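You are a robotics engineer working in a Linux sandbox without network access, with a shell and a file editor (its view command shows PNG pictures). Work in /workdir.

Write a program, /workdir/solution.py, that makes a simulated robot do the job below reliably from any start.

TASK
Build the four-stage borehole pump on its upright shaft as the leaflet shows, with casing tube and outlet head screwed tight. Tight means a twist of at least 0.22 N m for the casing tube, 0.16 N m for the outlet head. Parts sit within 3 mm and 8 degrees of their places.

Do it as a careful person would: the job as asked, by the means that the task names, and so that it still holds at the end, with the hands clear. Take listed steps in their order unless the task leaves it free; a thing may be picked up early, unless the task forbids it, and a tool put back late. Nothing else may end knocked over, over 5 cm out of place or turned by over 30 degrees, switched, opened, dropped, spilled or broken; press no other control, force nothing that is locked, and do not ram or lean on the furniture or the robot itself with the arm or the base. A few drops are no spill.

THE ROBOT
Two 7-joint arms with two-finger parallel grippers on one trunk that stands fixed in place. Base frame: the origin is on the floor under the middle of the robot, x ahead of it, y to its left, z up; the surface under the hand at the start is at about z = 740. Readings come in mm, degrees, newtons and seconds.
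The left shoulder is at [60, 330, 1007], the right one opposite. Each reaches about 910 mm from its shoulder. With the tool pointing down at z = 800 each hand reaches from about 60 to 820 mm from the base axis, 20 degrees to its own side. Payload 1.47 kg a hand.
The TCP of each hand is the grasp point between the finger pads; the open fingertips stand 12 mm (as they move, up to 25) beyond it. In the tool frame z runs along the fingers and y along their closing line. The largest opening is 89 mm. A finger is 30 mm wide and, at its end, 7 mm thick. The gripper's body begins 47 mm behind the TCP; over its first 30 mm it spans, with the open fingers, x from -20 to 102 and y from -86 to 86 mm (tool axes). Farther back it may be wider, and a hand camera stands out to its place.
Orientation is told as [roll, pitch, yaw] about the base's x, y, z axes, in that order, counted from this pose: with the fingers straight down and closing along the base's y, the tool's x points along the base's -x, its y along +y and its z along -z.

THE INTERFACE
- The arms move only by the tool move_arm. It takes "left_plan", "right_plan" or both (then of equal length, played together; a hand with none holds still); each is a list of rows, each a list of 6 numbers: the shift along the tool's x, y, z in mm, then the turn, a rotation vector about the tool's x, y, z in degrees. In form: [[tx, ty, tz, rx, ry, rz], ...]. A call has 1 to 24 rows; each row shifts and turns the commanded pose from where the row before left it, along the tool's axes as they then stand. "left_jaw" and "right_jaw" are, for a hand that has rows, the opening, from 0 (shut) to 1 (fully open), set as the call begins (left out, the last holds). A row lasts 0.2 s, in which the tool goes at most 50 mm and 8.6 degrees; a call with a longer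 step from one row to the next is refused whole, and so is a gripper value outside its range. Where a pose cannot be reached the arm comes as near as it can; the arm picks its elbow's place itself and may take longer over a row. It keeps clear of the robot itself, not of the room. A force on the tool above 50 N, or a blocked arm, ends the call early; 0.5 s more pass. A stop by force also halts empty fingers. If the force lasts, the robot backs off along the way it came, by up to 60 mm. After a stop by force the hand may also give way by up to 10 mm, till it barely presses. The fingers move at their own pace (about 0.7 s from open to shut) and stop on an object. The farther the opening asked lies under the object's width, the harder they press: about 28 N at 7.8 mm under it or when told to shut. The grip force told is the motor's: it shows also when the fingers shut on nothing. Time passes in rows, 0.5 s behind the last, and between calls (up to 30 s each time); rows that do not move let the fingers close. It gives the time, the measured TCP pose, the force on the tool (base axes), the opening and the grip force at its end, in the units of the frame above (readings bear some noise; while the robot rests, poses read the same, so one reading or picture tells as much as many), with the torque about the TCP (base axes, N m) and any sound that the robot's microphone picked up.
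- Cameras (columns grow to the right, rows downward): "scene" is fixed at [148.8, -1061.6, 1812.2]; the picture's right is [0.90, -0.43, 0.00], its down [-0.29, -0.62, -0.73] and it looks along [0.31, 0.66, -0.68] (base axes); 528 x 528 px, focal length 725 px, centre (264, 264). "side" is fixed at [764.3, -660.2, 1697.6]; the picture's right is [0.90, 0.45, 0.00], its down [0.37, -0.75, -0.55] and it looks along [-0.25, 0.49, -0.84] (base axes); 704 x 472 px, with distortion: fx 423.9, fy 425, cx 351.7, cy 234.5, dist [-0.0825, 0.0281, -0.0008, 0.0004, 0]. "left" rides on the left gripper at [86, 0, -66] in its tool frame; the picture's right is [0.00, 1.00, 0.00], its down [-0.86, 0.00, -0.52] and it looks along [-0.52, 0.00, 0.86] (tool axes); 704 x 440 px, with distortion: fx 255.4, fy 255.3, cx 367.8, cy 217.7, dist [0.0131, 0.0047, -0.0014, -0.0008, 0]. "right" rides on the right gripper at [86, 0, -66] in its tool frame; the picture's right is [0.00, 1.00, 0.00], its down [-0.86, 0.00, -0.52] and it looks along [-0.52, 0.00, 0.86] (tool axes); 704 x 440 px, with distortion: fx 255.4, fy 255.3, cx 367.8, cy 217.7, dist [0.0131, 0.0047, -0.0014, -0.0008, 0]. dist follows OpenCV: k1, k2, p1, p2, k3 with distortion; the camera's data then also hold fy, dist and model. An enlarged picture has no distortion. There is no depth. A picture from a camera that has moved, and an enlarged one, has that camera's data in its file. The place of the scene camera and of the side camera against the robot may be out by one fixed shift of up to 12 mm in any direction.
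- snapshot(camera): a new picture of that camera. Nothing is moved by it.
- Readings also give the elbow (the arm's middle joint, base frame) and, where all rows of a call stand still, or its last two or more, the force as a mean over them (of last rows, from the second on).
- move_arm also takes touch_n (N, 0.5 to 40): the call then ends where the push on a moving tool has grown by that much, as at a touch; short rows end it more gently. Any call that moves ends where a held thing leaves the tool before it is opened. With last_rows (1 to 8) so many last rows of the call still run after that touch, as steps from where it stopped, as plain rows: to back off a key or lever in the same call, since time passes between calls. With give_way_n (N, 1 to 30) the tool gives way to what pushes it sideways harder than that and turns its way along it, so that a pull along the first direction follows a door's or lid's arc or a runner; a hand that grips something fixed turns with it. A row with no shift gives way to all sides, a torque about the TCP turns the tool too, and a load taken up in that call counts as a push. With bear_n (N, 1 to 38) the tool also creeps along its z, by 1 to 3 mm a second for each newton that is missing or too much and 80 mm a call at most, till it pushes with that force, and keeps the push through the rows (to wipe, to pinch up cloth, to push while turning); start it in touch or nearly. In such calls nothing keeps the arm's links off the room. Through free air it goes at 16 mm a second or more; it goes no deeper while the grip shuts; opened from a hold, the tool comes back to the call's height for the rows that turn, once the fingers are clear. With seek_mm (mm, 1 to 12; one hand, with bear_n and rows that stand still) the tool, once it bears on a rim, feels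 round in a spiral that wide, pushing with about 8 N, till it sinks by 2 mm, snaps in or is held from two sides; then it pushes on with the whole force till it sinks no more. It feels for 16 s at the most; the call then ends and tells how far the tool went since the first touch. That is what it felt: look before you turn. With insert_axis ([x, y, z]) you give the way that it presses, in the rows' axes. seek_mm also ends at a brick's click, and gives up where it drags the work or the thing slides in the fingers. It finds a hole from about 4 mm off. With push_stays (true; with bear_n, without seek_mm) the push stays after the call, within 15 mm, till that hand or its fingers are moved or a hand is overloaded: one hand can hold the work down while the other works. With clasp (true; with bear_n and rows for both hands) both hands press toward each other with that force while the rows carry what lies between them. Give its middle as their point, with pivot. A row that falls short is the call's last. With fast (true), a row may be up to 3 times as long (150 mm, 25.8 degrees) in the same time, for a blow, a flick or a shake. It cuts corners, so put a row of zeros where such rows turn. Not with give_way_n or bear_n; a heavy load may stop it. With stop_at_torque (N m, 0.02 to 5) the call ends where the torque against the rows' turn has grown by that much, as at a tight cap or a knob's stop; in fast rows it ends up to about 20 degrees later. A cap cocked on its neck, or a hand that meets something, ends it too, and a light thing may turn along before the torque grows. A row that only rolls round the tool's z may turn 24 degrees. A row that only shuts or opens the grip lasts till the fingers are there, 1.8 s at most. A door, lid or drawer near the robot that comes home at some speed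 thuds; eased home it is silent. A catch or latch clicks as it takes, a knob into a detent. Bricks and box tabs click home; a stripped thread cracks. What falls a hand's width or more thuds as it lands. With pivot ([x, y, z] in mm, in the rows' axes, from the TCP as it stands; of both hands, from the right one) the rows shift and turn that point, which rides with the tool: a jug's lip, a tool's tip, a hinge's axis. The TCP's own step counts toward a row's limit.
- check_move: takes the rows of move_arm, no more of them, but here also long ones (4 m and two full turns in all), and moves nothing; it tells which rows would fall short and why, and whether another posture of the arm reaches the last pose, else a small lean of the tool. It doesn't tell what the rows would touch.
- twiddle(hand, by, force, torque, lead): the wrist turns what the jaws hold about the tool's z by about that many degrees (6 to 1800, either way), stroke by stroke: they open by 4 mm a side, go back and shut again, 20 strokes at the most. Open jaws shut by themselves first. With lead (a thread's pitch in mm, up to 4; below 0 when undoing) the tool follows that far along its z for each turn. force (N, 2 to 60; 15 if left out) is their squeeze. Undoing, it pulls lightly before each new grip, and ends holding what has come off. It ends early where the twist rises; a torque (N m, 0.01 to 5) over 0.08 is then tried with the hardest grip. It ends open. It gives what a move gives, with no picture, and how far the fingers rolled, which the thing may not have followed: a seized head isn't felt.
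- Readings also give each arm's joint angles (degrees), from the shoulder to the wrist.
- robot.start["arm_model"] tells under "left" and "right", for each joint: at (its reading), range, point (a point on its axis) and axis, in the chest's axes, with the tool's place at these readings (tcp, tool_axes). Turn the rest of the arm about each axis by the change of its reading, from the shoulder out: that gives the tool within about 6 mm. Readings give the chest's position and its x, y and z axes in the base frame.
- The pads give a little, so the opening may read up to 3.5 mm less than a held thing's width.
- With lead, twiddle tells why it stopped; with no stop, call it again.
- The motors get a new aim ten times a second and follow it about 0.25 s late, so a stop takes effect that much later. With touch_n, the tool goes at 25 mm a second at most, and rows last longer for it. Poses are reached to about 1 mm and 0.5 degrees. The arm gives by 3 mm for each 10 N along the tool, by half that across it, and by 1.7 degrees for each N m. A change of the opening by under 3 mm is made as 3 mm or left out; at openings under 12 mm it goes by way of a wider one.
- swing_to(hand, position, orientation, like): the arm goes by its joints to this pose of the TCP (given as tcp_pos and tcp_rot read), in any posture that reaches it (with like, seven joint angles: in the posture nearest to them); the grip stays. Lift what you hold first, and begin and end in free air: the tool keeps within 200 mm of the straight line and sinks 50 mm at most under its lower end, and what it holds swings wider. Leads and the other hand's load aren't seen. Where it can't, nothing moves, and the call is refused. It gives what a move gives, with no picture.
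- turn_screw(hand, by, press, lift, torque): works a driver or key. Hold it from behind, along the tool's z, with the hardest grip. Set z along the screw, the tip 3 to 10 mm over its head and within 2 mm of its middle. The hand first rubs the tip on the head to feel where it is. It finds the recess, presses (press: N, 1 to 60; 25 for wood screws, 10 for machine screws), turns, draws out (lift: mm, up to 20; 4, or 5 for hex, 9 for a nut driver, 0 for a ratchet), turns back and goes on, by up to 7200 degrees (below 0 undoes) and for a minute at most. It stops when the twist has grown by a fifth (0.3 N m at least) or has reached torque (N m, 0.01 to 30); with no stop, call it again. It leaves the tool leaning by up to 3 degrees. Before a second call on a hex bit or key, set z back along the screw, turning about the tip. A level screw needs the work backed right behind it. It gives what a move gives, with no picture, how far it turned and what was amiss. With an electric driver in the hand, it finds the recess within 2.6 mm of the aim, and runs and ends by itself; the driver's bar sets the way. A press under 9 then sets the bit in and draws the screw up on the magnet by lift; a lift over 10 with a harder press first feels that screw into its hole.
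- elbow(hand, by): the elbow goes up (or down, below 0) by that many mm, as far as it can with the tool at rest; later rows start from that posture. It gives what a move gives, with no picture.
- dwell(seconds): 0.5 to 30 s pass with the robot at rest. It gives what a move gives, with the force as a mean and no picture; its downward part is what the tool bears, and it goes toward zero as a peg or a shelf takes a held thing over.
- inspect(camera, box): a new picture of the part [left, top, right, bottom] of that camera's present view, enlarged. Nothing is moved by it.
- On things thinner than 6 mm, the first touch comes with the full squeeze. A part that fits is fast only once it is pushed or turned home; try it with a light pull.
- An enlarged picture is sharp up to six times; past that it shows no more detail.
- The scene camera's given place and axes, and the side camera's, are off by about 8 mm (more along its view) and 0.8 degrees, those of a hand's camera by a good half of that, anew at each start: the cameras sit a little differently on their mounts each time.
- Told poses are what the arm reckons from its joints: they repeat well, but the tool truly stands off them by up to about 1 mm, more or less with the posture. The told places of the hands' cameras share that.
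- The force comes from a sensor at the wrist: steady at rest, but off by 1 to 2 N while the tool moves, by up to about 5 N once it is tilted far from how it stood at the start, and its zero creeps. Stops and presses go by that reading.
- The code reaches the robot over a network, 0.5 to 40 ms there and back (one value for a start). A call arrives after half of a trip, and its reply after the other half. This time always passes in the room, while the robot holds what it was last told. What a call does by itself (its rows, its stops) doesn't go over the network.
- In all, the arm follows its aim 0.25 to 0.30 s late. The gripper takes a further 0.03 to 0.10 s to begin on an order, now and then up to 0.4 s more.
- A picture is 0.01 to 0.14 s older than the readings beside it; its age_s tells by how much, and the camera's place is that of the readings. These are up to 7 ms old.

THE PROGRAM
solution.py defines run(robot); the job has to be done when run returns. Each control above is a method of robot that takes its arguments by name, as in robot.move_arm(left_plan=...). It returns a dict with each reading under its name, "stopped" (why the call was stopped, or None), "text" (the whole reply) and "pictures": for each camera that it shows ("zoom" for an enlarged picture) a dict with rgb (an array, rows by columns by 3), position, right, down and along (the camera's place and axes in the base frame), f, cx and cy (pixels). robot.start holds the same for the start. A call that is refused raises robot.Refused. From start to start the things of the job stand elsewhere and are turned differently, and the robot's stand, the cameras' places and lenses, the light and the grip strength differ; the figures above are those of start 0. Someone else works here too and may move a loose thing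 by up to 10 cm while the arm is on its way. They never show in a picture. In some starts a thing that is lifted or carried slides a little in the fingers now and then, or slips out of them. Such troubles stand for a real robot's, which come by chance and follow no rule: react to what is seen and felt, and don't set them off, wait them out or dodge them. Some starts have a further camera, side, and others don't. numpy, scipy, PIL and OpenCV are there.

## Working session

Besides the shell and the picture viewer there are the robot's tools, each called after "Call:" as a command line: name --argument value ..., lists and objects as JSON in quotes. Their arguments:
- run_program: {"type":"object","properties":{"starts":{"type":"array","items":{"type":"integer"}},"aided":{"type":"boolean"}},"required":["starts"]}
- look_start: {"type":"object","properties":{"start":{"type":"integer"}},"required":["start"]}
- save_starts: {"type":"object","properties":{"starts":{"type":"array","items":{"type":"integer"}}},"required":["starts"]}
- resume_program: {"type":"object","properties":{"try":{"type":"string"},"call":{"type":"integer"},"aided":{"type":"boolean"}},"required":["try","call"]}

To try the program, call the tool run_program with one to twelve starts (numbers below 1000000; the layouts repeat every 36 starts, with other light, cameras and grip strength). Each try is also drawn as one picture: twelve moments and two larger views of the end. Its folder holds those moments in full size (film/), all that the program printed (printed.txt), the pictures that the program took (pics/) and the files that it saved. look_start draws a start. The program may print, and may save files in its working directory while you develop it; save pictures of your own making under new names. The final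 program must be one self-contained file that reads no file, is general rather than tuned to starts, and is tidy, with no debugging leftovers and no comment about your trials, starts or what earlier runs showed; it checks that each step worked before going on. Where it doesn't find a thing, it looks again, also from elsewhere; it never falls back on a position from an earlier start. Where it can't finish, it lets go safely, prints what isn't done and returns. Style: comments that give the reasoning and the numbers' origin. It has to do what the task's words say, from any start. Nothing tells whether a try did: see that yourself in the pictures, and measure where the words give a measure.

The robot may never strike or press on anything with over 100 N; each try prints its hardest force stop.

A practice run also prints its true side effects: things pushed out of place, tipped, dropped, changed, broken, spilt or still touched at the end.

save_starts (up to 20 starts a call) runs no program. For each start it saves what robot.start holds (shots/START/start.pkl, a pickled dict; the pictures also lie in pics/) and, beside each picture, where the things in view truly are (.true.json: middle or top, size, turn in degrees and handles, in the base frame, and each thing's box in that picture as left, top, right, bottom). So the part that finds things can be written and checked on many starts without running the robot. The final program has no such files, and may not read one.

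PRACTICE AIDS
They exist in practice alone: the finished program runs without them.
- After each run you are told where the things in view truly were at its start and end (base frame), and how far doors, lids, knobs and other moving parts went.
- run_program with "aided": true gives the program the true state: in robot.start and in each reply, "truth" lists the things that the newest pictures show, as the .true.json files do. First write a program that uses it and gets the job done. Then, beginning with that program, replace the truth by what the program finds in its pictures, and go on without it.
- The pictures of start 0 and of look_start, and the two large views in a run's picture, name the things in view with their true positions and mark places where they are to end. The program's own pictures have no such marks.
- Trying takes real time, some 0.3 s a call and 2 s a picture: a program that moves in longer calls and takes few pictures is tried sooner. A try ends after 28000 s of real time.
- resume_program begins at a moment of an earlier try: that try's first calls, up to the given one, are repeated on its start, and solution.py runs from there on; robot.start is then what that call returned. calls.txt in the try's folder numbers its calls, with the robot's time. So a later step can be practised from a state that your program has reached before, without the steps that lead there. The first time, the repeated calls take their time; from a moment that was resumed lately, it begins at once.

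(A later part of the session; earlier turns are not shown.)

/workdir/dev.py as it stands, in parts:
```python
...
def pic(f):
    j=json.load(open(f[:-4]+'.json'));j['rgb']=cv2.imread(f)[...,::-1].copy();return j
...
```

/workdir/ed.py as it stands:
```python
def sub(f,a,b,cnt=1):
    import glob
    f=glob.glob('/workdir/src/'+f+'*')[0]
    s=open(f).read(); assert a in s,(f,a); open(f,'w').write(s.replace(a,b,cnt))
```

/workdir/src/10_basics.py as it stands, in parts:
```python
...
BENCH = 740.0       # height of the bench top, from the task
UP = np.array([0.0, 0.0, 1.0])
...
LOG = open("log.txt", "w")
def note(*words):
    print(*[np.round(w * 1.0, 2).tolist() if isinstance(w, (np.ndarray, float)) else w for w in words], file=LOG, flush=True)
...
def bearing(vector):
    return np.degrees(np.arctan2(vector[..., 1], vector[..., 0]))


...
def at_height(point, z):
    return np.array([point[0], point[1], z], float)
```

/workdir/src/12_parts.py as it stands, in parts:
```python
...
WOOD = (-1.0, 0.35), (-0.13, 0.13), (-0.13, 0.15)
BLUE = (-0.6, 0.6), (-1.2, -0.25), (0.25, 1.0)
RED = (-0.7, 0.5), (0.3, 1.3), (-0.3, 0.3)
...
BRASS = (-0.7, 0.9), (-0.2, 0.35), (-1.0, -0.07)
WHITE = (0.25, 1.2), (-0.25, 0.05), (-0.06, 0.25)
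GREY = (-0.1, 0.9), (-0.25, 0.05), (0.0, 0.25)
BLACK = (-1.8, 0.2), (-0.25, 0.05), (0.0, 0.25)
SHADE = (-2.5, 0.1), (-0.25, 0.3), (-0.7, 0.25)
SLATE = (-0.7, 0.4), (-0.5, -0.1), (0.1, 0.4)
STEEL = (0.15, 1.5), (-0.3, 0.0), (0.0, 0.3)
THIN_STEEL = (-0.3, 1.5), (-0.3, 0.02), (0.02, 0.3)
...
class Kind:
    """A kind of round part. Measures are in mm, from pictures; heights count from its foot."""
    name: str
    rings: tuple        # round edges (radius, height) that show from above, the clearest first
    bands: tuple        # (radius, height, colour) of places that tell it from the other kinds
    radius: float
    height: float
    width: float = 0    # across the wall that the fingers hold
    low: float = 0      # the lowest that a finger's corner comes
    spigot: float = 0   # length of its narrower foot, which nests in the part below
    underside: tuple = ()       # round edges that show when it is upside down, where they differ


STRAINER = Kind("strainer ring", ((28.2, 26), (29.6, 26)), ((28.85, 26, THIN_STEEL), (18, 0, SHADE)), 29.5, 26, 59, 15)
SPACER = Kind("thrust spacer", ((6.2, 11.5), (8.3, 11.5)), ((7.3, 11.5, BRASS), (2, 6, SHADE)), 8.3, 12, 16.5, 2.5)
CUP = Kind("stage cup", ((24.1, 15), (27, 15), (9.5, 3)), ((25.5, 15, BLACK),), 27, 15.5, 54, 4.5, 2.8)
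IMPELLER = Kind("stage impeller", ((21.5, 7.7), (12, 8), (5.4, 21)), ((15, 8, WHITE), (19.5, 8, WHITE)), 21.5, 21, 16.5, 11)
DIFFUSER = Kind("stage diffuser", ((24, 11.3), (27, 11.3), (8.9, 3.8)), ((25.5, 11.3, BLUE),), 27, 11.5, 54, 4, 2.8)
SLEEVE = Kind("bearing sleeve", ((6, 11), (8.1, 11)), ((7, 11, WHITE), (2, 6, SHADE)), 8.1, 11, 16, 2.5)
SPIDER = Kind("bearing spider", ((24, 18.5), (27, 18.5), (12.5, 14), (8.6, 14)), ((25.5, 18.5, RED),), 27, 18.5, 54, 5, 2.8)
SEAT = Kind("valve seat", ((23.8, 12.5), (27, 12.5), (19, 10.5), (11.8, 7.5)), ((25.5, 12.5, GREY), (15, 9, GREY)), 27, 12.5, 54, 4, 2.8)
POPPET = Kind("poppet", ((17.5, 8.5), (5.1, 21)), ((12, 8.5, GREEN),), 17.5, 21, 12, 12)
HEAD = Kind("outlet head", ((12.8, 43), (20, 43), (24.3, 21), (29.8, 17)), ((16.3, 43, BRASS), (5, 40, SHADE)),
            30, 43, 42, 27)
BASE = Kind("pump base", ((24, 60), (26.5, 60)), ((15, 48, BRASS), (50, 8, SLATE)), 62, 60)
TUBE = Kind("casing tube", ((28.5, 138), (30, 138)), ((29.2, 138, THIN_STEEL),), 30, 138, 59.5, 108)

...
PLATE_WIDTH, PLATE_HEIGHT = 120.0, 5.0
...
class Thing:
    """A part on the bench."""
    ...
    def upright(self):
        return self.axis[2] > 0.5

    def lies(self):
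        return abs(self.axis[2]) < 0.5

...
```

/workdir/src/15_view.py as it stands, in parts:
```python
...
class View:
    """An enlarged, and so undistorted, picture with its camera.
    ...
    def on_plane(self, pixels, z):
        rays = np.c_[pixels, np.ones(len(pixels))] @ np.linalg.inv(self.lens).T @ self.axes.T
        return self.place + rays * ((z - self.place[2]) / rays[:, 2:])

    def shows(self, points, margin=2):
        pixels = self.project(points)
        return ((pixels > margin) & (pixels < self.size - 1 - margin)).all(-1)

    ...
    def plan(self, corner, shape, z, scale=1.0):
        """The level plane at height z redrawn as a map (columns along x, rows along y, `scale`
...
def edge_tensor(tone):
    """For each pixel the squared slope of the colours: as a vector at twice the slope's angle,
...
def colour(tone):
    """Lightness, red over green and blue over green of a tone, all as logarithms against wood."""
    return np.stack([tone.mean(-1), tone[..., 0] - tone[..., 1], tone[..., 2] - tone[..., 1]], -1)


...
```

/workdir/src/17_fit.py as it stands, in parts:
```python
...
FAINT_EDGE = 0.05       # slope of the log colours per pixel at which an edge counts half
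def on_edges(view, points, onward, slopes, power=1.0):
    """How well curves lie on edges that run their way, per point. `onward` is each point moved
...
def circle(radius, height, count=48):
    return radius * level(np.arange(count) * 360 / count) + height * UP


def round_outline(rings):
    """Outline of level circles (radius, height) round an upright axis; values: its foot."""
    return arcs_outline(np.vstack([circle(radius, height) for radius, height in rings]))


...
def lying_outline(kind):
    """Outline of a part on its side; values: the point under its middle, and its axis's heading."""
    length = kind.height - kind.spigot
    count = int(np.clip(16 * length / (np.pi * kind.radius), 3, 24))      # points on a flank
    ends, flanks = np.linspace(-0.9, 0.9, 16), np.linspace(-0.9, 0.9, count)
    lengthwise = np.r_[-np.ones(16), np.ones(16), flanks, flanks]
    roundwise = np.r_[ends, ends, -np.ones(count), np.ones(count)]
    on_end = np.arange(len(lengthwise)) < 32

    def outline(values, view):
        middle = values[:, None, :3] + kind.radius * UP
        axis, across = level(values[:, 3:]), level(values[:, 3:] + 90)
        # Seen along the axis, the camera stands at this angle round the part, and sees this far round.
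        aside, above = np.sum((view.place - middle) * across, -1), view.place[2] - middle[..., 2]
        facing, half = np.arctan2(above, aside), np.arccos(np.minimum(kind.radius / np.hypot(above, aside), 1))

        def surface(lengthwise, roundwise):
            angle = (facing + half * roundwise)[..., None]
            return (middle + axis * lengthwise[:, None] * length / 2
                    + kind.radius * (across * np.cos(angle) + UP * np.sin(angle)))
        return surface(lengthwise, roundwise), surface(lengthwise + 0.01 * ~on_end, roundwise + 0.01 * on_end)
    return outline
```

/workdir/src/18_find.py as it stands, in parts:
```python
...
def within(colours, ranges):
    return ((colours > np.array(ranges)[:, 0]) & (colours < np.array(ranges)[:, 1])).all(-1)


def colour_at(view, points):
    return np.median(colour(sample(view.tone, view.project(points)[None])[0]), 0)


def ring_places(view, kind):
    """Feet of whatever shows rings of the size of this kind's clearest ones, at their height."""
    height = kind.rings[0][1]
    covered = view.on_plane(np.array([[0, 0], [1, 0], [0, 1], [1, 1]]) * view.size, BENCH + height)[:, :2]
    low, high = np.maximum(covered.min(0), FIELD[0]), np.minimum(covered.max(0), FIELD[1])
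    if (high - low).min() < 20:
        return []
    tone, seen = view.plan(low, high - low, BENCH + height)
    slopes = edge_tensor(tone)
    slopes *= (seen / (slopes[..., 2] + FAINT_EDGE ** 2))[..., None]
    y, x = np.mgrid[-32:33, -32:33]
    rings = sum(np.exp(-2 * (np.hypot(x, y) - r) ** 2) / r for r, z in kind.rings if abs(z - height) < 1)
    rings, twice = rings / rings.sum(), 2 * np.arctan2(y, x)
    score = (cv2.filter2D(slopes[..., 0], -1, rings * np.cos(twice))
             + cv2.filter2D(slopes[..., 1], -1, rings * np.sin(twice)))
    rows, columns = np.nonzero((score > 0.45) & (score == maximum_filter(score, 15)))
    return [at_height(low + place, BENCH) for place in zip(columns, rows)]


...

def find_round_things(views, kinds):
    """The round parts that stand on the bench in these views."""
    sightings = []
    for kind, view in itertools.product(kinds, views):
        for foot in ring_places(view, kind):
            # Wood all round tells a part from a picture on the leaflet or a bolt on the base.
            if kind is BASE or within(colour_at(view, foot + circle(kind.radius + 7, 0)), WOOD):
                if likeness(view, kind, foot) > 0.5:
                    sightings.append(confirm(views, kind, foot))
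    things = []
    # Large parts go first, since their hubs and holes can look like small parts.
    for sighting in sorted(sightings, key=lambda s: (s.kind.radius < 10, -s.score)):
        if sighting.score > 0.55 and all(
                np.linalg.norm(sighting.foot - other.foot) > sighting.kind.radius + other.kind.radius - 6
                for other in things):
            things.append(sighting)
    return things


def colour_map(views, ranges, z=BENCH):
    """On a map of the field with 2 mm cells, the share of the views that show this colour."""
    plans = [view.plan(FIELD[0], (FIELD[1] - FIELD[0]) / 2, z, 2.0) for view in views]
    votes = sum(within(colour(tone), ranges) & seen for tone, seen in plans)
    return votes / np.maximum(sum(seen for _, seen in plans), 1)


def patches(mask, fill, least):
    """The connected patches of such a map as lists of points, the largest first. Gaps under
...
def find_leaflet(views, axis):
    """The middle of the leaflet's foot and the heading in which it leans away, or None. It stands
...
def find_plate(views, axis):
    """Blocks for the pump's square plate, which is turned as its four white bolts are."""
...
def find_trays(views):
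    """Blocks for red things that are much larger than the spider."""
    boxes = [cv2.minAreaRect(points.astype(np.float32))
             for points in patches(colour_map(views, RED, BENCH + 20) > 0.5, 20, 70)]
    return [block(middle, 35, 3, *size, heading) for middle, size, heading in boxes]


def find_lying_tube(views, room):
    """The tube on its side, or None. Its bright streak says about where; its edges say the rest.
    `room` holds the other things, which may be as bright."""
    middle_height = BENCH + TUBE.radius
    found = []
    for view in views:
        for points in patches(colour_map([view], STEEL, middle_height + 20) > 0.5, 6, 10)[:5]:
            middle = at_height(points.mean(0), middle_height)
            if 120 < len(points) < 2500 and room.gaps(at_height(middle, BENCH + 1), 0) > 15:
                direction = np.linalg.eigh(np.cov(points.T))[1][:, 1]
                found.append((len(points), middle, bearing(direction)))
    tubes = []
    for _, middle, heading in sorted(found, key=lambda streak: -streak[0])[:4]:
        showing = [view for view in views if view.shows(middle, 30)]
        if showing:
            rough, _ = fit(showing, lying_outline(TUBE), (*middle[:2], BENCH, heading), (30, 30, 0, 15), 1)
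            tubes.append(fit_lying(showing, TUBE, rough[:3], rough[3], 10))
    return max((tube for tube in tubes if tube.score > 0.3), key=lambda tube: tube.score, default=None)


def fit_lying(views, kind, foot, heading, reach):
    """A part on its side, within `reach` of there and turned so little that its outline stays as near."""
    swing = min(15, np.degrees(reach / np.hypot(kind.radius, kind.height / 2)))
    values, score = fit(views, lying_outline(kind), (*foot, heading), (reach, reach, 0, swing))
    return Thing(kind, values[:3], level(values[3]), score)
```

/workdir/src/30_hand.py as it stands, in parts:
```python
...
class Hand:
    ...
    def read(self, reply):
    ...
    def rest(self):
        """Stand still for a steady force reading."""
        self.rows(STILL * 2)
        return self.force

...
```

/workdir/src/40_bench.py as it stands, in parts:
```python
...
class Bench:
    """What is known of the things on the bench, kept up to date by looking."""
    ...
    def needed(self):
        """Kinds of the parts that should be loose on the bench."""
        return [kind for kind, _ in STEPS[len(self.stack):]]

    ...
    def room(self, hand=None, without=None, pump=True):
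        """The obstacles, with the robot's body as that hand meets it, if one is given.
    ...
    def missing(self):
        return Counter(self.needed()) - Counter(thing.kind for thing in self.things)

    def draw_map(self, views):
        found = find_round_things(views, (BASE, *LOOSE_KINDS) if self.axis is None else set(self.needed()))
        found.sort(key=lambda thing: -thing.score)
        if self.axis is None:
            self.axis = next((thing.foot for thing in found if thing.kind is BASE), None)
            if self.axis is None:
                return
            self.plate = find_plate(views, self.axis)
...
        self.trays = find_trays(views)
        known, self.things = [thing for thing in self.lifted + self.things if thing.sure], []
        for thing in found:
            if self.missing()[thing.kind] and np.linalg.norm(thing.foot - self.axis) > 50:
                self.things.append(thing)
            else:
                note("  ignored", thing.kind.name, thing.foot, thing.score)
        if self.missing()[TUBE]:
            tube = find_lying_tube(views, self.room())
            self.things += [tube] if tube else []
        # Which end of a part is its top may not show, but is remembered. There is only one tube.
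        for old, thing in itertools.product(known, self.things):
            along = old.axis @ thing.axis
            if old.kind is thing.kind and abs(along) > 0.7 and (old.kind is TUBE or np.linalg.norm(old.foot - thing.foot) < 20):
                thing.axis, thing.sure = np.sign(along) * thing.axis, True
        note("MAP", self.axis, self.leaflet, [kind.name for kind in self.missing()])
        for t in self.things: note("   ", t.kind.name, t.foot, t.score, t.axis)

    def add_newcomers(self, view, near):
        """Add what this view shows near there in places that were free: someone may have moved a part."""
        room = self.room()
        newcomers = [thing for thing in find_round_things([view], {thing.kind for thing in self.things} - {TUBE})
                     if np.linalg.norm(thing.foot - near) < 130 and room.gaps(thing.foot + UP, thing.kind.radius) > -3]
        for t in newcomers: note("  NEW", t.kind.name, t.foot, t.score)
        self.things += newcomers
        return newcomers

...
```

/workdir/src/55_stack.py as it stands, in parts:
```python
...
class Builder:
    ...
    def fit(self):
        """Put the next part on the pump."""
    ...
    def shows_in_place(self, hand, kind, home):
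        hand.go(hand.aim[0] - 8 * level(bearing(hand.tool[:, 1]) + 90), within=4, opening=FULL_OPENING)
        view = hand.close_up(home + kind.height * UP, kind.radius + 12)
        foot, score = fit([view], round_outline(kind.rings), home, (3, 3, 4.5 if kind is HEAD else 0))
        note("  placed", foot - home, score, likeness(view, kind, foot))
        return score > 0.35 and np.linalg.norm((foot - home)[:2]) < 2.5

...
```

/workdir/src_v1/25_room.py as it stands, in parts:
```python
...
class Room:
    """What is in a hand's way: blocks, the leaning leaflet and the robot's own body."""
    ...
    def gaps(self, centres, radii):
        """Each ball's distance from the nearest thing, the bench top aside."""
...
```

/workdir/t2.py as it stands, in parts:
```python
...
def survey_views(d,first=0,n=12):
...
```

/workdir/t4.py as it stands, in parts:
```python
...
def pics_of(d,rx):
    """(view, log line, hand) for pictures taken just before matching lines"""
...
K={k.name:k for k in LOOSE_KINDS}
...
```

```bash
cd /workdir; python - <<'E'
from ed import sub
s=open('src/12_parts.py').read()
a=s.index('STRAINER = Kind');b=s.index('POPPET = Kind')
s=s[:a]+'''STRAINER = Kind("strainer ring", ((28.2, 26), (29.6, 26)), ((28.85, 26, THIN_STEEL), (18, 0, SHADE)), 29.5, 26, 59, 15)
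SPACER = Kind("thrust spacer", ((6.2, 11.5), (8.3, 11.5)), ((7.3, 11.5, BRASS), (2, 6, SHADE)), 8.3, 12, 16.5, 2.5)
CUP = Kind("stage cup", ((24.1, 15), (27, 15), (9.5, 3)), ((25.5, 15, BLACK),), 27, 15.5, 54, 4.5,
           ((27, 12.2), (23.8, 12.2), (22, 15), (11.7, 15)))
IMPELLER = Kind("stage impeller", ((21.5, 7.7), (12, 8), (5.4, 21)), ((15, 8, WHITE), (19.5, 8, WHITE)), 21.5, 21, 16.5, 11)
DIFFUSER = Kind("stage diffuser", ((24, 11.3), (27, 11.3), (8.9, 3.8)), ((25.5, 11.3, BLUE),), 27, 11.5, 54, 4,
                ((27, 8), (23.7, 8), (21.9, 11), (10.8, 11), (9, 8)))
SLEEVE = Kind("bearing sleeve", ((6, 11), (8.1, 11)), ((7, 11, WHITE), (2, 6, SHADE)), 8.1, 11, 16, 2.5)
SPIDER = Kind("bearing spider", ((24, 18.5), (27, 18.5), (12.5, 14), (8.6, 14)), ((25.5, 18.5, RED),), 27, 18.5, 54, 5,
              ((27, 15), (23.7, 15), (21, 17.5), (12.5, 16)))
SEAT = Kind("valve seat", ((23.8, 12.5), (27, 12.5), (19, 10.5), (11.8, 7.5)), ((25.5, 12.5, GREY), (15, 9, GREY)),
            27, 12.5, 54, 4, ((27, 9.5), (23.8, 9.5), (21.9, 12.5), (13.6, 12.5), (11.8, 9.5)))
'''+s[b:]
open('src/12_parts.py','w').write(s)
sub('12','''    spigot: float = 0   # length of its narrower foot, which nests in the part below
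    underside: tuple = ()       # round edges that show when it is upside down, where they differ
''','''    underside: tuple = ()       # round edges that show upside down, for a part with a spigot at its foot
''')
sub('17','length = kind.height - kind.spigot','length = kind.underside[0][1] if kind.underside else kind.height      # of its full wall')
E
cat > t5.py <<'E'
from t4 import *
import collections
R=collections.defaultdict(list)
for d in sorted(glob.glob('runs/031*')+glob.glob('runs/04[34]*')):
    tour=False;name=None;labels=[]
    for l in open(d+'/log.txt'):
        if l.startswith('TOUR'): tour=True
        if l.startswith('TAKE'):
            name=' '.join(l.split()[1:3]);lean=round(float(l.split()[-3]))
            state='inv' if tour and lean==62 else 'lie' if re.search(r'\] \[-?[01]\.\d+, -?[01]\.\d+, -?0\.0\]',l) else 'up'
        if l.startswith('  located'): labels.append((name,state,lean))
    P=pics_of(d,'^  located')
    assert len(P)==len(labels),(d,len(P),len(labels))
    for (f,cal,l,pt,rad),(name,state,lean) in zip(P,labels):
        k=K[name]
        if not k.underside or state=='lie' or 'False' in l: continue
        v=View(pic(f),*cal)
        s=[fit([v],round_outline(r),at_height(pt,BENCH),(6,6,0))[1] for r in (k.rings,k.underside)]
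        R[name,state,rad>100].append((round(s[0]-s[1],2),round(max(s),2),d[5:],f[-12:-9]))
for key in sorted(R):
    v=sorted(R[key]);print(key,len(v),'diff',v[0][0],v[len(v)//2][0],v[-1][0],'best min',min(x[1] for x in v),v[0][2:] if key[1]=='up' else v[-1][2:])
E
python t5.py
```

```text
Traceback (most recent call last):
  File "/workdir/t5.py", line 15, in <module>
    k=K[name]
      ~^^^^^^
KeyError: 'poppet [702.05,'
```

```bash
cd /workdir; sed -i "s/name=' '.join(l.split()\[1:3\]);lean/name=l[5:l.index(' [')];lean/" t5.py; python t5.py | sed 's/np.float[0-9]*//g'
```

```text
('bearing spider', 'inv', False) 2 diff -0.25 -0.23 -0.23 best min 0.9 ('044_start12', '217')
('bearing spider', 'inv', True) 2 diff -0.08 -0.07 -0.07 best min 0.83 ('044_start12', '215')
('bearing spider', 'up', False) 13 diff 0.2 0.34 0.53 best min 0.83 ('044_start12', '114')
('bearing spider', 'up', True) 13 diff 0.09 0.15 0.21 best min 0.8 ('044_start12', '112')
('stage cup', 'inv', False) 2 diff -0.45 -0.37 -0.37 best min 0.91 ('044_start0', '227')
('stage cup', 'inv', True) 2 diff -0.19 -0.16 -0.16 best min 0.89 ('044_start6', '235')
('stage cup', 'up', False) 33 diff 0.22 0.3 0.4 best min 0.69 ('031_start13', '081')
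('stage cup', 'up', True) 34 diff 0.15 0.2 0.29 best min 0.71 ('044_start6', '035')
('stage diffuser', 'inv', False) 5 diff -0.22 -0.2 0.38 best min 0.94 ('044_start12', '201')
('stage diffuser', 'inv', True) 5 diff -0.01 -0.01 0.25 best min 0.92 ('044_start12', '199')
('stage diffuser', 'up', False) 33 diff -0.13 0.43 0.48 best min 0.91 ('043_start11', '132')
('stage diffuser', 'up', True) 35 diff 0.05 0.27 0.29 best min 0.76 ('043_start11', '130')
('valve seat', 'inv', False) 1 diff -0.27 -0.27 -0.27 best min 0.85 ('044_start6', '277')
('valve seat', 'inv', True) 1 diff -0.22 -0.22 -0.22 best min 0.85 ('044_start6', '275')
('valve seat', 'up', False) 11 diff 0.32 0.36 0.48 best min 0.85 ('044_start0', '151')
('valve seat', 'up', True) 15 diff -0.16 0.27 0.32 best min 0.71 ('031_start4', '459')
```

```bash
cd /workdir; python - <<'E'
from ed import sub
s=open('src/18_find.py').read()
a=s.index('def ring_places');b=s.index('def colour_map')
s=s[:a]+'''def ring_places(view, rings, floor):
    """Feet of whatever shows rings of the size of the clearest of these, at their height."""
    height = rings[0][1]
    covered = view.on_plane(np.array([[0, 0], [1, 0], [0, 1], [1, 1]]) * view.size, floor + height)[:, :2]
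    low, high = np.maximum(covered.min(0), FIELD[0]), np.minimum(covered.max(0), FIELD[1])
    if (high - low).min() < 20:
        return []
    tone, seen = view.plan(low, high - low, floor + height)
    slopes = edge_tensor(tone)
    slopes *= (seen / (slopes[..., 2] + FAINT_EDGE ** 2))[..., None]
    y, x = np.mgrid[-32:33, -32:33]
    pattern = sum(np.exp(-2 * (np.hypot(x, y) - r) ** 2) / r for r, z in rings if abs(z - height) < 1)
    pattern, twice = pattern / pattern.sum(), 2 * np.arctan2(y, x)
    score = (cv2.filter2D(slopes[..., 0], -1, pattern * np.cos(twice))
             + cv2.filter2D(slopes[..., 1], -1, pattern * np.sin(twice)))
    rows, columns = np.nonzero((score > 0.4) & (score == maximum_filter(score, 15)))
    return [at_height(low + place, floor) for place in zip(columns, rows)]


def likeness(view, thing):
    """How well the view shows this part standing there: about 0.7 to 1 for the real one."""
    if not all(within(colour_at(view, thing.foot + circle(r, z)), ranges) for r, z, ranges in thing.kind.bands):
        return 0.0
    return on_edges(view, *round_outline(thing.rings())(thing.foot[None], view), view.slopes).mean()


def confirm(views, thing):
    """Put the part at its best place near there, and score it by the two best views of the place:
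    a ring at another height fits in one view only, and in the others something may hide the part."""
    views = [view for view in views if view.shows(thing.foot + circle(*thing.rings()[0], 8)).all()] or views
    thing.foot, _ = fit(views, round_outline(thing.rings()), thing.foot, (1.5, 1.5, 0), 1)
    thing.score = np.mean(sorted(likeness(view, thing) for view in views)[-2:])


def find_standing(views, kinds, floor=BENCH):
    """The parts that stand, upright or upside down, on the bench or the plate in these views."""
    sightings = []
    for kind, view in itertools.product(kinds, views):
        for rings, axis in ((kind.rings, UP), (kind.underside, -UP)):
            for foot in ring_places(view, rings, floor) if rings else ():
                thing, ground = Thing(kind, foot, axis), colour_at(view, foot + circle(kind.radius + 7, 0))
                # What is round it tells a part from a picture on the leaflet.
                if (kind is BASE or within(ground, WOOD) or within(ground, SLATE)) and likeness(view, thing) > 0.5:
                    confirm(views, thing)
                    sightings.append(thing)
    things = []
    # Large parts go first, since their hubs and holes can look like small parts.
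    for sighting in sorted(sightings, key=lambda s: (s.kind.radius < 10, -s.score)):
        if sighting.score > 0.55 and all(
                np.linalg.norm(sighting.foot - other.foot) > sighting.kind.radius + other.kind.radius - 6
                for other in things if other.kind is not BASE):
            things.append(sighting)
    return things


'''+s[b:]
a=s.index('def find_lying_tube');b=s.index('def fit_lying')
s=s[:a]+'''def find_lying(views, kind, room):
    """The likeliest part of this kind on its side, or None. Patches of its colour say about where;
    its edges say the rest. `room` holds the other things, which may have the same colour."""
    shade = STEEL if kind is TUBE else kind.bands[0][2]       # the tube shows a bright streak
    cells = kind.radius * max(2 * kind.radius, kind.height) / 2
    found = [points for view in views
             for points in patches(colour_map([view], shade, BENCH + 1.5 * kind.radius) > 0.5, 6, kind.radius // 3 + 4)
             if cells / 16 < len(points) < 1.5 * cells and room.gaps(at_height(points.mean(0), BENCH + 6), 0) > 5]
    feet = []
    for points in sorted(found, key=len, reverse=True):
        if all(np.linalg.norm(points.mean(0) - foot[:2]) > kind.radius / 2 for foot in feet):
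            feet.append(at_height(points.mean(0), BENCH))
    things = []
    for foot in feet[:12]:
        showing = [view for view in views if view.shows(foot + kind.radius * UP, 30)] or views
        reach = kind.radius if kind is TUBE else kind.radius / 2
        rough, _ = max((fit(showing, lying_outline(kind), (*foot, heading), (reach, reach, 0, 15), 2)
                        for heading in range(0, 180, 30)), key=lambda result: result[1])
        things.append(fit_lying(showing, kind, rough[:3], rough[3], reach / 3))
    note("  lying", kind.name, len(feet), *[np.r_[t.foot[:2], bearing(t.axis), t.score] for t in sorted(things, key=lambda t: -t.score)[:5]])
    return max((thing for thing in things if thing.score > 0.3), key=lambda thing: thing.score, default=None)


'''+s[b:]
open('src/18_find.py','w').write(s)
s=open('src/40_bench.py').read()
a=s.index('    def draw_map');b=s.index('        # Which end of a part')
s=s[:a]+'''    def draw_map(self, views):
        if self.axis is None:
            bases = find_standing(views, [BASE])
            if not bases:
                return
            self.axis = bases[0].foot
            self.plate = find_plate(views, self.axis)
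        self.leaflet = find_leaflet(views, self.axis) or self.leaflet
        self.trays = find_trays(views)
        known, self.things = [thing for thing in self.lifted + self.things if thing.sure], []
        self.add(find_standing(views, set(self.needed())))
        # What is still missing has been dropped, or is the tube.
        self.add(thing for thing in find_standing(views, set(self.missing()), BENCH + PLATE_HEIGHT)
                 if Room(self.plate).gaps(thing.foot, thing.kind.radius) < 0)
        for kind in self.missing():
            if kind.width > 1.9 * kind.radius:            # the others roll back onto their feet
                self.add(filter(None, [find_lying(views, kind, self.room())]))
'''+s[b:]
s=s.replace('''    def add_newcomers(self''','''    def add(self, things):
        """Put on the map as many of these as are missing, the clearest first."""
        for thing in sorted(things, key=lambda thing: -thing.score):
            if (self.missing()[thing.kind] and np.linalg.norm(thing.foot - self.axis) > 28 + thing.kind.radius
                    and all(np.linalg.norm(thing.foot - other.foot) > other.kind.radius for other in self.things)):
                self.things.append(thing)
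            else:  # dev
                note("  ignored", thing.kind.name, thing.foot, thing.score)

    def add_newcomers(self''').replace('find_round_things','find_standing')
open('src/40_bench.py','w').write(s)
sub('55',', score, likeness(view, kind, foot))',', score)')
E
cat > t6.py <<'E'
from t2 import *
from multiprocessing import Pool
cv2.setNumThreads(1)
def go(a):
    d,first=a
    V=survey_views(d,first)
    B=Bench([]);t0=time.time()
    global LOG
    import io,dev;dev.LOG=io.StringIO()
    B.draw_map(V)
    o=f'== {d} {first} {time.time()-t0:.0f}s missing {[k.name for k in B.missing()]} min score {min(t.score for t in B.things if t.upright()):.2f}\n'
    for t in B.things:
        if not t.upright() and (first or t.score<.45) or t.foot[2]>741: o+=f'   {t.kind.name} {t.foot.round()} {"lies %.0f"%bearing(t.axis) if t.lies() else "inv" if t.axis[2]<0 else "up"} {t.score:.2f}\n' 
    for l in dev.LOG.getvalue().split('\n'):
        if 'ignored' in l or ('lying' in l and (first or 0)): o+=l[:200]+'\n'
    return o
J=[]
for d in sorted(glob.glob('runs/04[134]*')):
    L=open(d+'/log.txt').read()
    m=re.search(r'TOUR (\d+)',L)
    if m: J.append((d,int(m[1])))
    elif 'CHECKPOINT end' in L: J.append((d,int(re.search(r'CHECKPOINT end (\d+)',L)[1])-27))
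if len(sys.argv)>1: J=[(d,0) for d in sorted(glob.glob('runs/031*')+glob.glob('runs/04[134]*')+glob.glob('runs/030*'))]
with Pool(4) as p:
    for o in p.imap(go,J): print(o,end='')
E
nproc; python t6.py
```

```text
2
== runs/041_start0 352 48s missing ['bearing spider'] min score 0.72
   casing tube [ 551. -447.  740.] lies 56 0.46
  lying bearing spider 0
  lying casing tube 17 [550.72, -446.92, 55.55, 0.46] [550.88, -446.7, 55.38, 0.44] [550.44, -446.95, 55.35, 0.36] [852.47, -84.22, 90.73, 0.35] [852.43, -183.54, 89.81, 0.33]multiprocessing.pool.RemoteTraceback: 
"""
Traceback (most recent call last):
  File "/workdir/t6.py", line 10, in go
    B.draw_map(V)
    ~~~~~~~~~~^^^
  File "/workdir/src/40_bench.py", line 129, in draw_map
    self.add(filter(None, [find_lying(views, kind, self.room())]))
                           ~~~~~~~~~~^^^^^^^^^^^^^^^^^^^^^^^^^^
  File "/workdir/src/18_find.py", line 129, in find_lying
    for points in patches(colour_map([view], shade, BENCH + 1.5 * kind.radius) > 0.5, 6, kind.radius // 3 + 4)
                  ~~~~~~~^^^^^^^^^^^^^^^^^^^^^^^^^^^^^^^^^^^^^^^^^^^^^^^^^^^^^^^^^^^^^^^^^^^^^^^^^^^^^^^^^^^^^
  File "/workdir/src/18_find.py", line 80, in patches
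    mask = cv2.morphologyEx(mask, operation, cv2.getStructuringElement(cv2.MORPH_ELLIPSE, (size // 4 * 2 + 1,) * 2))
                                             ~~~~~~~~~~~~~~~~~~~~~~~~~^^^^^^^^^^^^^^^^^^^^^^^^^^^^^^^^^^^^^^^^^^^^^
TypeError: Can't parse 'ksize'. Sequence item with index 0 has a wrong type
"""

The above exception was the direct cause of the following exception:

Traceback (most recent call last):
  File "/workdir/t6.py", line 25, in <module>
    for o in p.imap(go,J): print(o,end='')
             ~~~~~~^^^^^^
TypeError: Can't parse 'ksize'. Sequence item with index 0 has a wrong type
```

```bash
cd /workdir; ls; wc -l src/*; cat mkdev.sh; cat src/10_basics.py src/12_parts.py src/15_view.py
```

```text
__pycache__
cal0.py
cal012.pkl
dev.py
dr.py
e1.py
e2.py
e3.py
e4.py
e5.py
e6.py
ed.py
exp_tube.py
lg.sh
lib0.py
log.txt
m2.py
map0.pkl
map11.pkl
map13.pkl
map2.pkl
map3.pkl
map5.pkl
map6.pkl
map9.pkl
meas.py
mkdev.sh
mont.py
pics
pk.py
runs
shots
solution.py
src
src_v0
src_v1
start0
t1.py
t2.py
t3.py
t4.py
t5.py
t6.py
tl.sh
tr.py
v
   81 src/10_basics.py
   95 src/12_parts.py
  138 src/15_view.py
   89 src/17_fit.py
  150 src/18_find.py
   59 src/20_chain.py
   62 src/25_room.py
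  283 src/30_hand.py
  166 src/40_bench.py
  214 src/50_parts.py
  333 src/55_stack.py
 1670 total
#!/bin/bash
# development solution: a frozen copy of the modules and the dev helpers
cd /workdir
{ cat src/[1-8]*.py; sed -n '3,$p' dev.py | sed '1i import glob'; [ -n "$1" ] && cat "$1"; } > solution.py
python -m py_compile solution.py
"""Builds the four-stage borehole pump.

The hands' cameras are calibrated on the grain of the bench, which is then mapped. Each part is
picked up with leaning fingers, so that the hand's camera looks straight down on it; the part and
the shaft are measured from one pose, and the part is taken down till it touches at the height
that it should have. The casing tube is first stood on end. Tube and head are screwed down from
above to a torque. After any setback the hands are cleared, the bench is mapped anew and the step
is tried again.

Lengths are in mm and angles in degrees; places are in the robot's base frame.
"""
import itertools
from collections import Counter
from dataclasses import dataclass, field

import cv2
import numpy as np
from scipy.ndimage import maximum_filter
from scipy.optimize import least_squares
from scipy.spatial.distance import cdist
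from scipy.spatial.transform import Rotation

BENCH = 740.0       # height of the bench top, from the task
UP = np.array([0.0, 0.0, 1.0])


class Setback(Exception):
    """A step has gone wrong, but may work when tried again."""


# dev{
LOG = open("log.txt", "w")
def note(*words):
    print(*[np.round(w * 1.0, 2).tolist() if isinstance(w, (np.ndarray, float)) else w for w in words], file=LOG, flush=True)
def note_move(what, hand, reply, *more):
    g = lambda k: np.array(reply[hand.name + "_" + k], float)
    why = reply["stopped"] or ""
    why = "TOUCH" if "changed by as much as was asked" in why else why[:400]
    note("  " + what, hand.name, getattr(hand.robot, "n", ""), reply["t"], *more, "tcp", g("tcp_pos"), "err", g("tcp_pos") - hand.aim[0], "j", np.round(g("joint angles")).astype(int).tolist(), "F", g("contact_force"), "w", float(g("grip_width")), why, "")
    heard = [l for l in reply["text"].split("\n") if "sound" in l or "hear" in l or "thud" in l]
    if heard or why not in ("", "TOUCH"): note("  EVENT", reply["t"], g("tcp_pos"), why[:150], heard)
# }dev
# ------------------------------------------------------------------ geometry

def unit(vector):
    return vector / np.linalg.norm(vector, axis=-1, keepdims=True)


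def wrap(angle, period=360.0):
    return (angle + period / 2) % period - period / 2


def level(heading):
    """Horizontal unit vector at this angle from the base's x axis."""
    a = np.radians(heading)
    return np.stack([np.cos(a), np.sin(a), np.zeros_like(a)], -1)


def bearing(vector):
    return np.degrees(np.arctan2(vector[..., 1], vector[..., 0]))


def turn(rotation_vector):
    """Rotation matrix of a rotation vector in degrees."""
    return Rotation.from_rotvec(np.asarray(rotation_vector, float), degrees=True).as_matrix()


def turn_of(matrix):
    return Rotation.from_matrix(matrix).as_rotvec(degrees=True)


def attitude(heading, lean):
    """Tool axes (as columns) with level closing line and the fingers leaning from straight
    down towards the heading. The hand's camera is then on the heading's side, on top."""
    ahead, t = level(heading), np.radians(np.asarray(lean, float))[..., None]
    x, z = ahead * np.cos(t) + UP * np.sin(t), ahead * np.sin(t) - UP * np.cos(t)
    return np.stack([x, np.cross(z, x), z], -1)


def at_height(point, z):
    return np.array([point[0], point[1], z], float)


# --------------------------------------------------------------------- parts

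# Colours as ranges of lightness, red over green and blue over green, against the wood's.
WOOD = (-1.0, 0.35), (-0.13, 0.13), (-0.13, 0.15)
BLUE = (-0.6, 0.6), (-1.2, -0.25), (0.25, 1.0)
RED = (-0.7, 0.5), (0.3, 1.3), (-0.3, 0.3)
GREEN = (-0.5, 0.6), (-1.6, -0.35), (-0.7, -0.05)
BRASS = (-0.7, 0.9), (-0.2, 0.35), (-1.0, -0.07)
WHITE = (0.25, 1.2), (-0.25, 0.05), (-0.06, 0.25)
GREY = (-0.1, 0.9), (-0.25, 0.05), (0.0, 0.25)
BLACK = (-1.8, 0.2), (-0.25, 0.05), (0.0, 0.25)
SHADE = (-2.5, 0.1), (-0.25, 0.3), (-0.7, 0.25)
SLATE = (-0.7, 0.4), (-0.5, -0.1), (0.1, 0.4)
STEEL = (0.15, 1.5), (-0.3, 0.0), (0.0, 0.3)
THIN_STEEL = (-0.3, 1.5), (-0.3, 0.02), (0.02, 0.3)


@dataclass(frozen=True)
class Kind:
    """A kind of round part. Measures are in mm, from pictures; heights count from its foot."""
    name: str
    rings: tuple        # round edges (radius, height) that show from above, the clearest first
    bands: tuple        # (radius, height, colour) of places that tell it from the other kinds
    radius: float
    height: float
    width: float = 0    # across the wall that the fingers hold
    low: float = 0      # the lowest that a finger's corner comes
    underside: tuple = ()       # round edges that show upside down, for a part with a spigot at its foot


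STRAINER = Kind("strainer ring", ((28.2, 26), (29.6, 26)), ((28.85, 26, THIN_STEEL), (18, 0, SHADE)), 29.5, 26, 59, 15)
SPACER = Kind("thrust spacer", ((6.2, 11.5), (8.3, 11.5)), ((7.3, 11.5, BRASS), (2, 6, SHADE)), 8.3, 12, 16.5, 2.5)
CUP = Kind("stage cup", ((24.1, 15), (27, 15), (9.5, 3)), ((25.5, 15, BLACK),), 27, 15.5, 54, 4.5,
           ((27, 12.2), (23.8, 12.2), (22, 15), (11.7, 15)))
IMPELLER = Kind("stage impeller", ((21.5, 7.7), (12, 8), (5.4, 21)), ((15, 8, WHITE), (19.5, 8, WHITE)), 21.5, 21, 16.5, 11)
DIFFUSER = Kind("stage diffuser", ((24, 11.3), (27, 11.3), (8.9, 3.8)), ((25.5, 11.3, BLUE),), 27, 11.5, 54, 4,
                ((27, 8), (23.7, 8), (21.9, 11), (10.8, 11), (9, 8)))
SLEEVE = Kind("bearing sleeve", ((6, 11), (8.1, 11)), ((7, 11, WHITE), (2, 6, SHADE)), 8.1, 11, 16, 2.5)
SPIDER = Kind("bearing spider", ((24, 18.5), (27, 18.5), (12.5, 14), (8.6, 14)), ((25.5, 18.5, RED),), 27, 18.5, 54, 5,
              ((27, 15), (23.7, 15), (21, 17.5), (12.5, 16)))
SEAT = Kind("valve seat", ((23.8, 12.5), (27, 12.5), (19, 10.5), (11.8, 7.5)), ((25.5, 12.5, GREY), (15, 9, GREY)),
            27, 12.5, 54, 4, ((27, 9.5), (23.8, 9.5), (21.9, 12.5), (13.6, 12.5), (11.8, 9.5)))
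POPPET = Kind("poppet", ((17.5, 8.5), (5.1, 21)), ((12, 8.5, GREEN),), 17.5, 21, 12, 12)
HEAD = Kind("outlet head", ((12.8, 43), (20, 43), (24.3, 21), (29.8, 17)), ((16.3, 43, BRASS), (5, 40, SHADE)),
            30, 43, 42, 27)
BASE = Kind("pump base", ((24, 60), (26.5, 60)), ((15, 48, BRASS), (50, 8, SLATE)), 62, 60)
TUBE = Kind("casing tube", ((28.5, 138), (30, 138)), ((29.2, 138, THIN_STEEL),), 30, 138, 59.5, 108)

LOOSE_KINDS = TUBE, HEAD, STRAINER, SPIDER, DIFFUSER, SEAT, CUP, IMPELLER, POPPET, SPACER, SLEEVE

# The shaft is a hexagon with a tapered tip; the impellers' bores are hexagons, too.
SHAFT_TOP, SHAFT_RADIUS = 157.0, 6.0
TIP_APOTHEM, BORE_APOTHEM = 2.65, 5.35
PLATE_WIDTH, PLATE_HEIGHT = 120.0, 5.0

# The leaflet's steps, with the height above the bench at which each part's foot comes to rest.
# Tube and head rest on their threads there, and go 4 mm lower as they are screwed down.
STEPS = [(STRAINER, 22.0), (SPACER, 48.0),
         *((kind, first + 22 * stage) for stage in range(4)
           for kind, first in ((CUP, 57.2), (IMPELLER, 60.0), (DIFFUSER, 69.8))),
         (SLEEVE, 148.3), (SPIDER, 144.5), (SEAT, 160.3), (POPPET, 164.0), (TUBE, 51.6), (HEAD, 178.6)]
LEAFLET_WIDTH, LEAFLET_HEIGHT, LEAFLET_LEAN = 420.0, 270.0, 30.0
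TIGHT = {TUBE: 0.22, HEAD: 0.16}              # N m, from the task
THREAD_LEAD, THREAD_TRAVEL = 1.5, 4.3


@dataclass(eq=False)
class Thing:
    """A part on the bench."""
    kind: Kind
    foot: np.ndarray                          # the point under its middle
    axis: np.ndarray = field(default_factory=UP.copy)     # the way that its own top faces
    score: float = 1.0
    sure: bool = False                        # whether it is known which end of the axis is the top

    def upright(self):
        return self.axis[2] > 0.5

    def lies(self):
        return abs(self.axis[2]) < 0.5

    def height(self):
        return 2 * self.kind.radius if self.lies() else self.kind.height

    def middle(self):
        return self.foot + self.height() / 2 * UP

    def rings(self):
        return self.kind.rings if self.upright() or not self.kind.underside else self.kind.underside

    def focus(self):
        """The point at which a picture of it is aimed."""
        return self.middle() if self.lies() else self.foot + self.rings()[0][1] * UP


# ------------------------------------------------------------------ pictures

class View:
    """An enlarged, and so undistorted, picture with its camera.

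    `mount` corrects the camera's told place (mm) and axes (degrees). `wood` is the bench's
    colour to this camera: colours are judged against it, which takes out light and colour cast."""

    def __init__(self, picture, mount, wood):
        self.rgb = picture["rgb"]
        self.tone = np.log((self.rgb + 10.0) / (wood + 10.0)).astype(np.float32)
        self.size = np.array(self.rgb.shape[1::-1])
        self.told_place = np.array(picture["position"], float)
        axes = np.array([picture["right"], picture["down"], picture["along"]], float).T
        self.told_axes = Rotation.from_matrix(axes).as_matrix()
        # The told centre counts from the corner of a pixel, array indices from its middle.
        self.lens = np.array([[picture["f"], 0, picture["cx"] - 0.5],
                              [0, picture["f"], picture["cy"] - 0.5], [0, 0, 1]])
        self.slopes = edge_tensor(self.tone)
        self.correct(mount)

    def correct(self, mount):
        self.place = self.told_place + self.told_axes @ mount[:3]
        self.axes = self.told_axes @ turn(mount[3:6])

    def project(self, points):
        local = (np.asarray(points, float) - self.place) @ self.axes @ self.lens.T
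        return local[..., :2] / np.maximum(local[..., 2:], 1e-3)

    def on_plane(self, pixels, z):
        rays = np.c_[pixels, np.ones(len(pixels))] @ np.linalg.inv(self.lens).T @ self.axes.T
        return self.place + rays * ((z - self.place[2]) / rays[:, 2:])

    def shows(self, points, margin=2):
        pixels = self.project(points)
        return ((pixels > margin) & (pixels < self.size - 1 - margin)).all(-1)

    def pixel_size(self, point):
        """Millimetres to a pixel at that point."""
        return (point - self.place) @ self.axes[:, 2] / self.lens[0, 0]

    def plan(self, corner, shape, z, scale=1.0):
        """The level plane at height z redrawn as a map (columns along x, rows along y, `scale`
        mm to a pixel), and the part of that map which the picture covers."""
        steps = np.column_stack([[scale, 0, 0], [0, scale, 0], at_height(corner, z) - self.place])
        matrix, flags = self.lens @ self.axes.T @ steps, cv2.INTER_LINEAR | cv2.WARP_INVERSE_MAP
        shrink = scale * self.lens[0, 0] / (self.place[2] - z)
        tone = cv2.GaussianBlur(self.tone, (0, 0), shrink / 2.5) if shrink > 1.5 else self.tone
        size = (int(shape[0]), int(shape[1]))
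        seen = cv2.warpPerspective(np.full(tone.shape[:2], 255, np.uint8), matrix, size, flags=flags)
        return cv2.warpPerspective(tone, matrix, size, flags=flags, borderMode=cv2.BORDER_REPLICATE), seen == 255


def edge_tensor(tone):
    """For each pixel the squared slope of the colours: as a vector at twice the slope's angle,
    so that dark-to-light and light-to-dark edges are alike, and as its whole size."""
    # The wood's grain and shadows are mostly in lightness, so changes of hue weigh more.
    smooth = cv2.GaussianBlur(colour(tone) * np.float32([1.5, 2, 2]), (0, 0), 0.8)
    dx, dy = (cv2.Sobel(smooth, cv2.CV_32F, *order, scale=1 / 8) for order in ((1, 0), (0, 1)))
    xx, yy, xy = (cv2.transform(product, np.ones((1, 3))) for product in (dx * dx, dy * dy, dx * dy))
    return cv2.GaussianBlur(np.dstack([xx - yy, 2 * xy, xx + yy]), (0, 0), 0.6)


def sample(image, pixels):
    """Bilinear values of an image at an array of pixels."""
    flat = pixels.reshape(-1, pixels.shape[-2], 2).astype(np.float32)
    values = cv2.remap(image, flat, None, cv2.INTER_LINEAR, borderMode=cv2.BORDER_REPLICATE)
    return values.reshape(pixels.shape[:-1] + image.shape[2:])


def colour(tone):
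    """Lightness, red over green and blue over green of a tone, all as logarithms against wood."""
    return np.stack([tone.mean(-1), tone[..., 0] - tone[..., 1], tone[..., 2] - tone[..., 1]], -1)


def is_wood(tone):
    return (np.abs(colour(cv2.GaussianBlur(tone, (0, 0), 1.5))) < [0.5, 0.1, 0.14]).all(-1)


# --------------------------------------------------------------- calibration

FIELD = np.array([[270.0, -700.0], [960.0, 530.0]])      # corners of the bench within reach


def match_grain(views, search):
    """Pixels that show the same speck of wood in two views, as (view, view, pixels, pixels)."""
    half, scale = 12, 0.8                     # patches of 20 mm
    reach = half + int(search / scale)
    maps, pairs = [], []
    for view in views:
        tone, seen = view.plan(FIELD[0], (FIELD[1] - FIELD[0]) / scale, BENCH, scale)
        grain = cv2.GaussianBlur(tone.mean(2), (0, 0), 1) - cv2.GaussianBlur(tone.mean(2), (0, 0), 5)
        bare = cv2.erode((is_wood(tone) & seen).astype(np.uint8), np.ones((2 * half + 7,) * 2), borderValue=0)
        bare[:reach] = bare[-reach:] = bare[:, :reach] = bare[:, -reach:] = 0
        maps.append((grain, bare))
    for a, b in itertools.combinations(range(len(views)), 2):
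        specks = cv2.goodFeaturesToTrack(maps[a][0], 60, 0.05, half, mask=maps[a][1] & maps[b][1], blockSize=9)
        found = []
        for x, y in np.reshape([] if specks is None else specks, (-1, 2)).astype(int):
            likeness = cv2.matchTemplate(maps[b][0][y - reach:y + reach + 1, x - reach:x + reach + 1],
                                         maps[a][0][y - half:y + half + 1, x - half:x + half + 1],
                                         cv2.TM_CCOEFF_NORMED)
            _, best, _, (u, v) = cv2.minMaxLoc(likeness)
            if best > 0.8 and 0 < min(u, v) and max(u, v) < len(likeness) - 1:
                offset = summit(likeness[v - 1:v + 2, u - 1:u + 2])
                if np.abs(offset).max() < 1:
                    found.append([[x, y], np.array([x + u, y + v]) + half - reach + offset])
        if len(found) > 3:
            points = np.insert(FIELD[0] + scale * np.array(found), 2, BENCH, -1)
            pairs.append((views[a], views[b], views[a].project(points[:, 0]), views[b].project(points[:, 1])))
    return pairs


def summit(w):
    """Where the paraboloid through 3 by 3 values has its top, from their middle."""
    twist = (w[2, 2] + w[0, 0] - w[0, 2] - w[2, 0]) / 4
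    bend = np.array([[w[1, 2] + w[1, 0] - 2 * w[1, 1], twist], [twist, w[2, 1] + w[0, 1] - 2 * w[1, 1]]])
    return -np.linalg.pinv(bend) @ [w[1, 2] - w[1, 0], w[2, 1] - w[0, 1]] / 2


def find_mount(views):
    """The camera's error on its mount: the one at which views from different headings and leans
    agree on where the wood's specks are. The views are corrected by it. Also returns the median
    disagreement that is left, in mm."""
    def misses(mount):
        for view in views:
            view.correct(mount)
        apart = [(a.on_plane(in_a, BENCH) - b.on_plane(in_b, BENCH))[:, :2].ravel() for a, b, in_a, in_b in pairs]
        return np.concatenate(apart + [mount / [50, 50, 50, 5, 5, 5]])

    mount = np.zeros(6)
    for search in (20, 4):                    # the told mount can put a speck 15 mm off
        pairs = match_grain(views, search)
        mount = least_squares(misses, mount, loss="soft_l1", f_scale=0.3).x
    left = np.abs(misses(mount))
    return mount, np.median(left) if len(left) > 200 else np.inf
```

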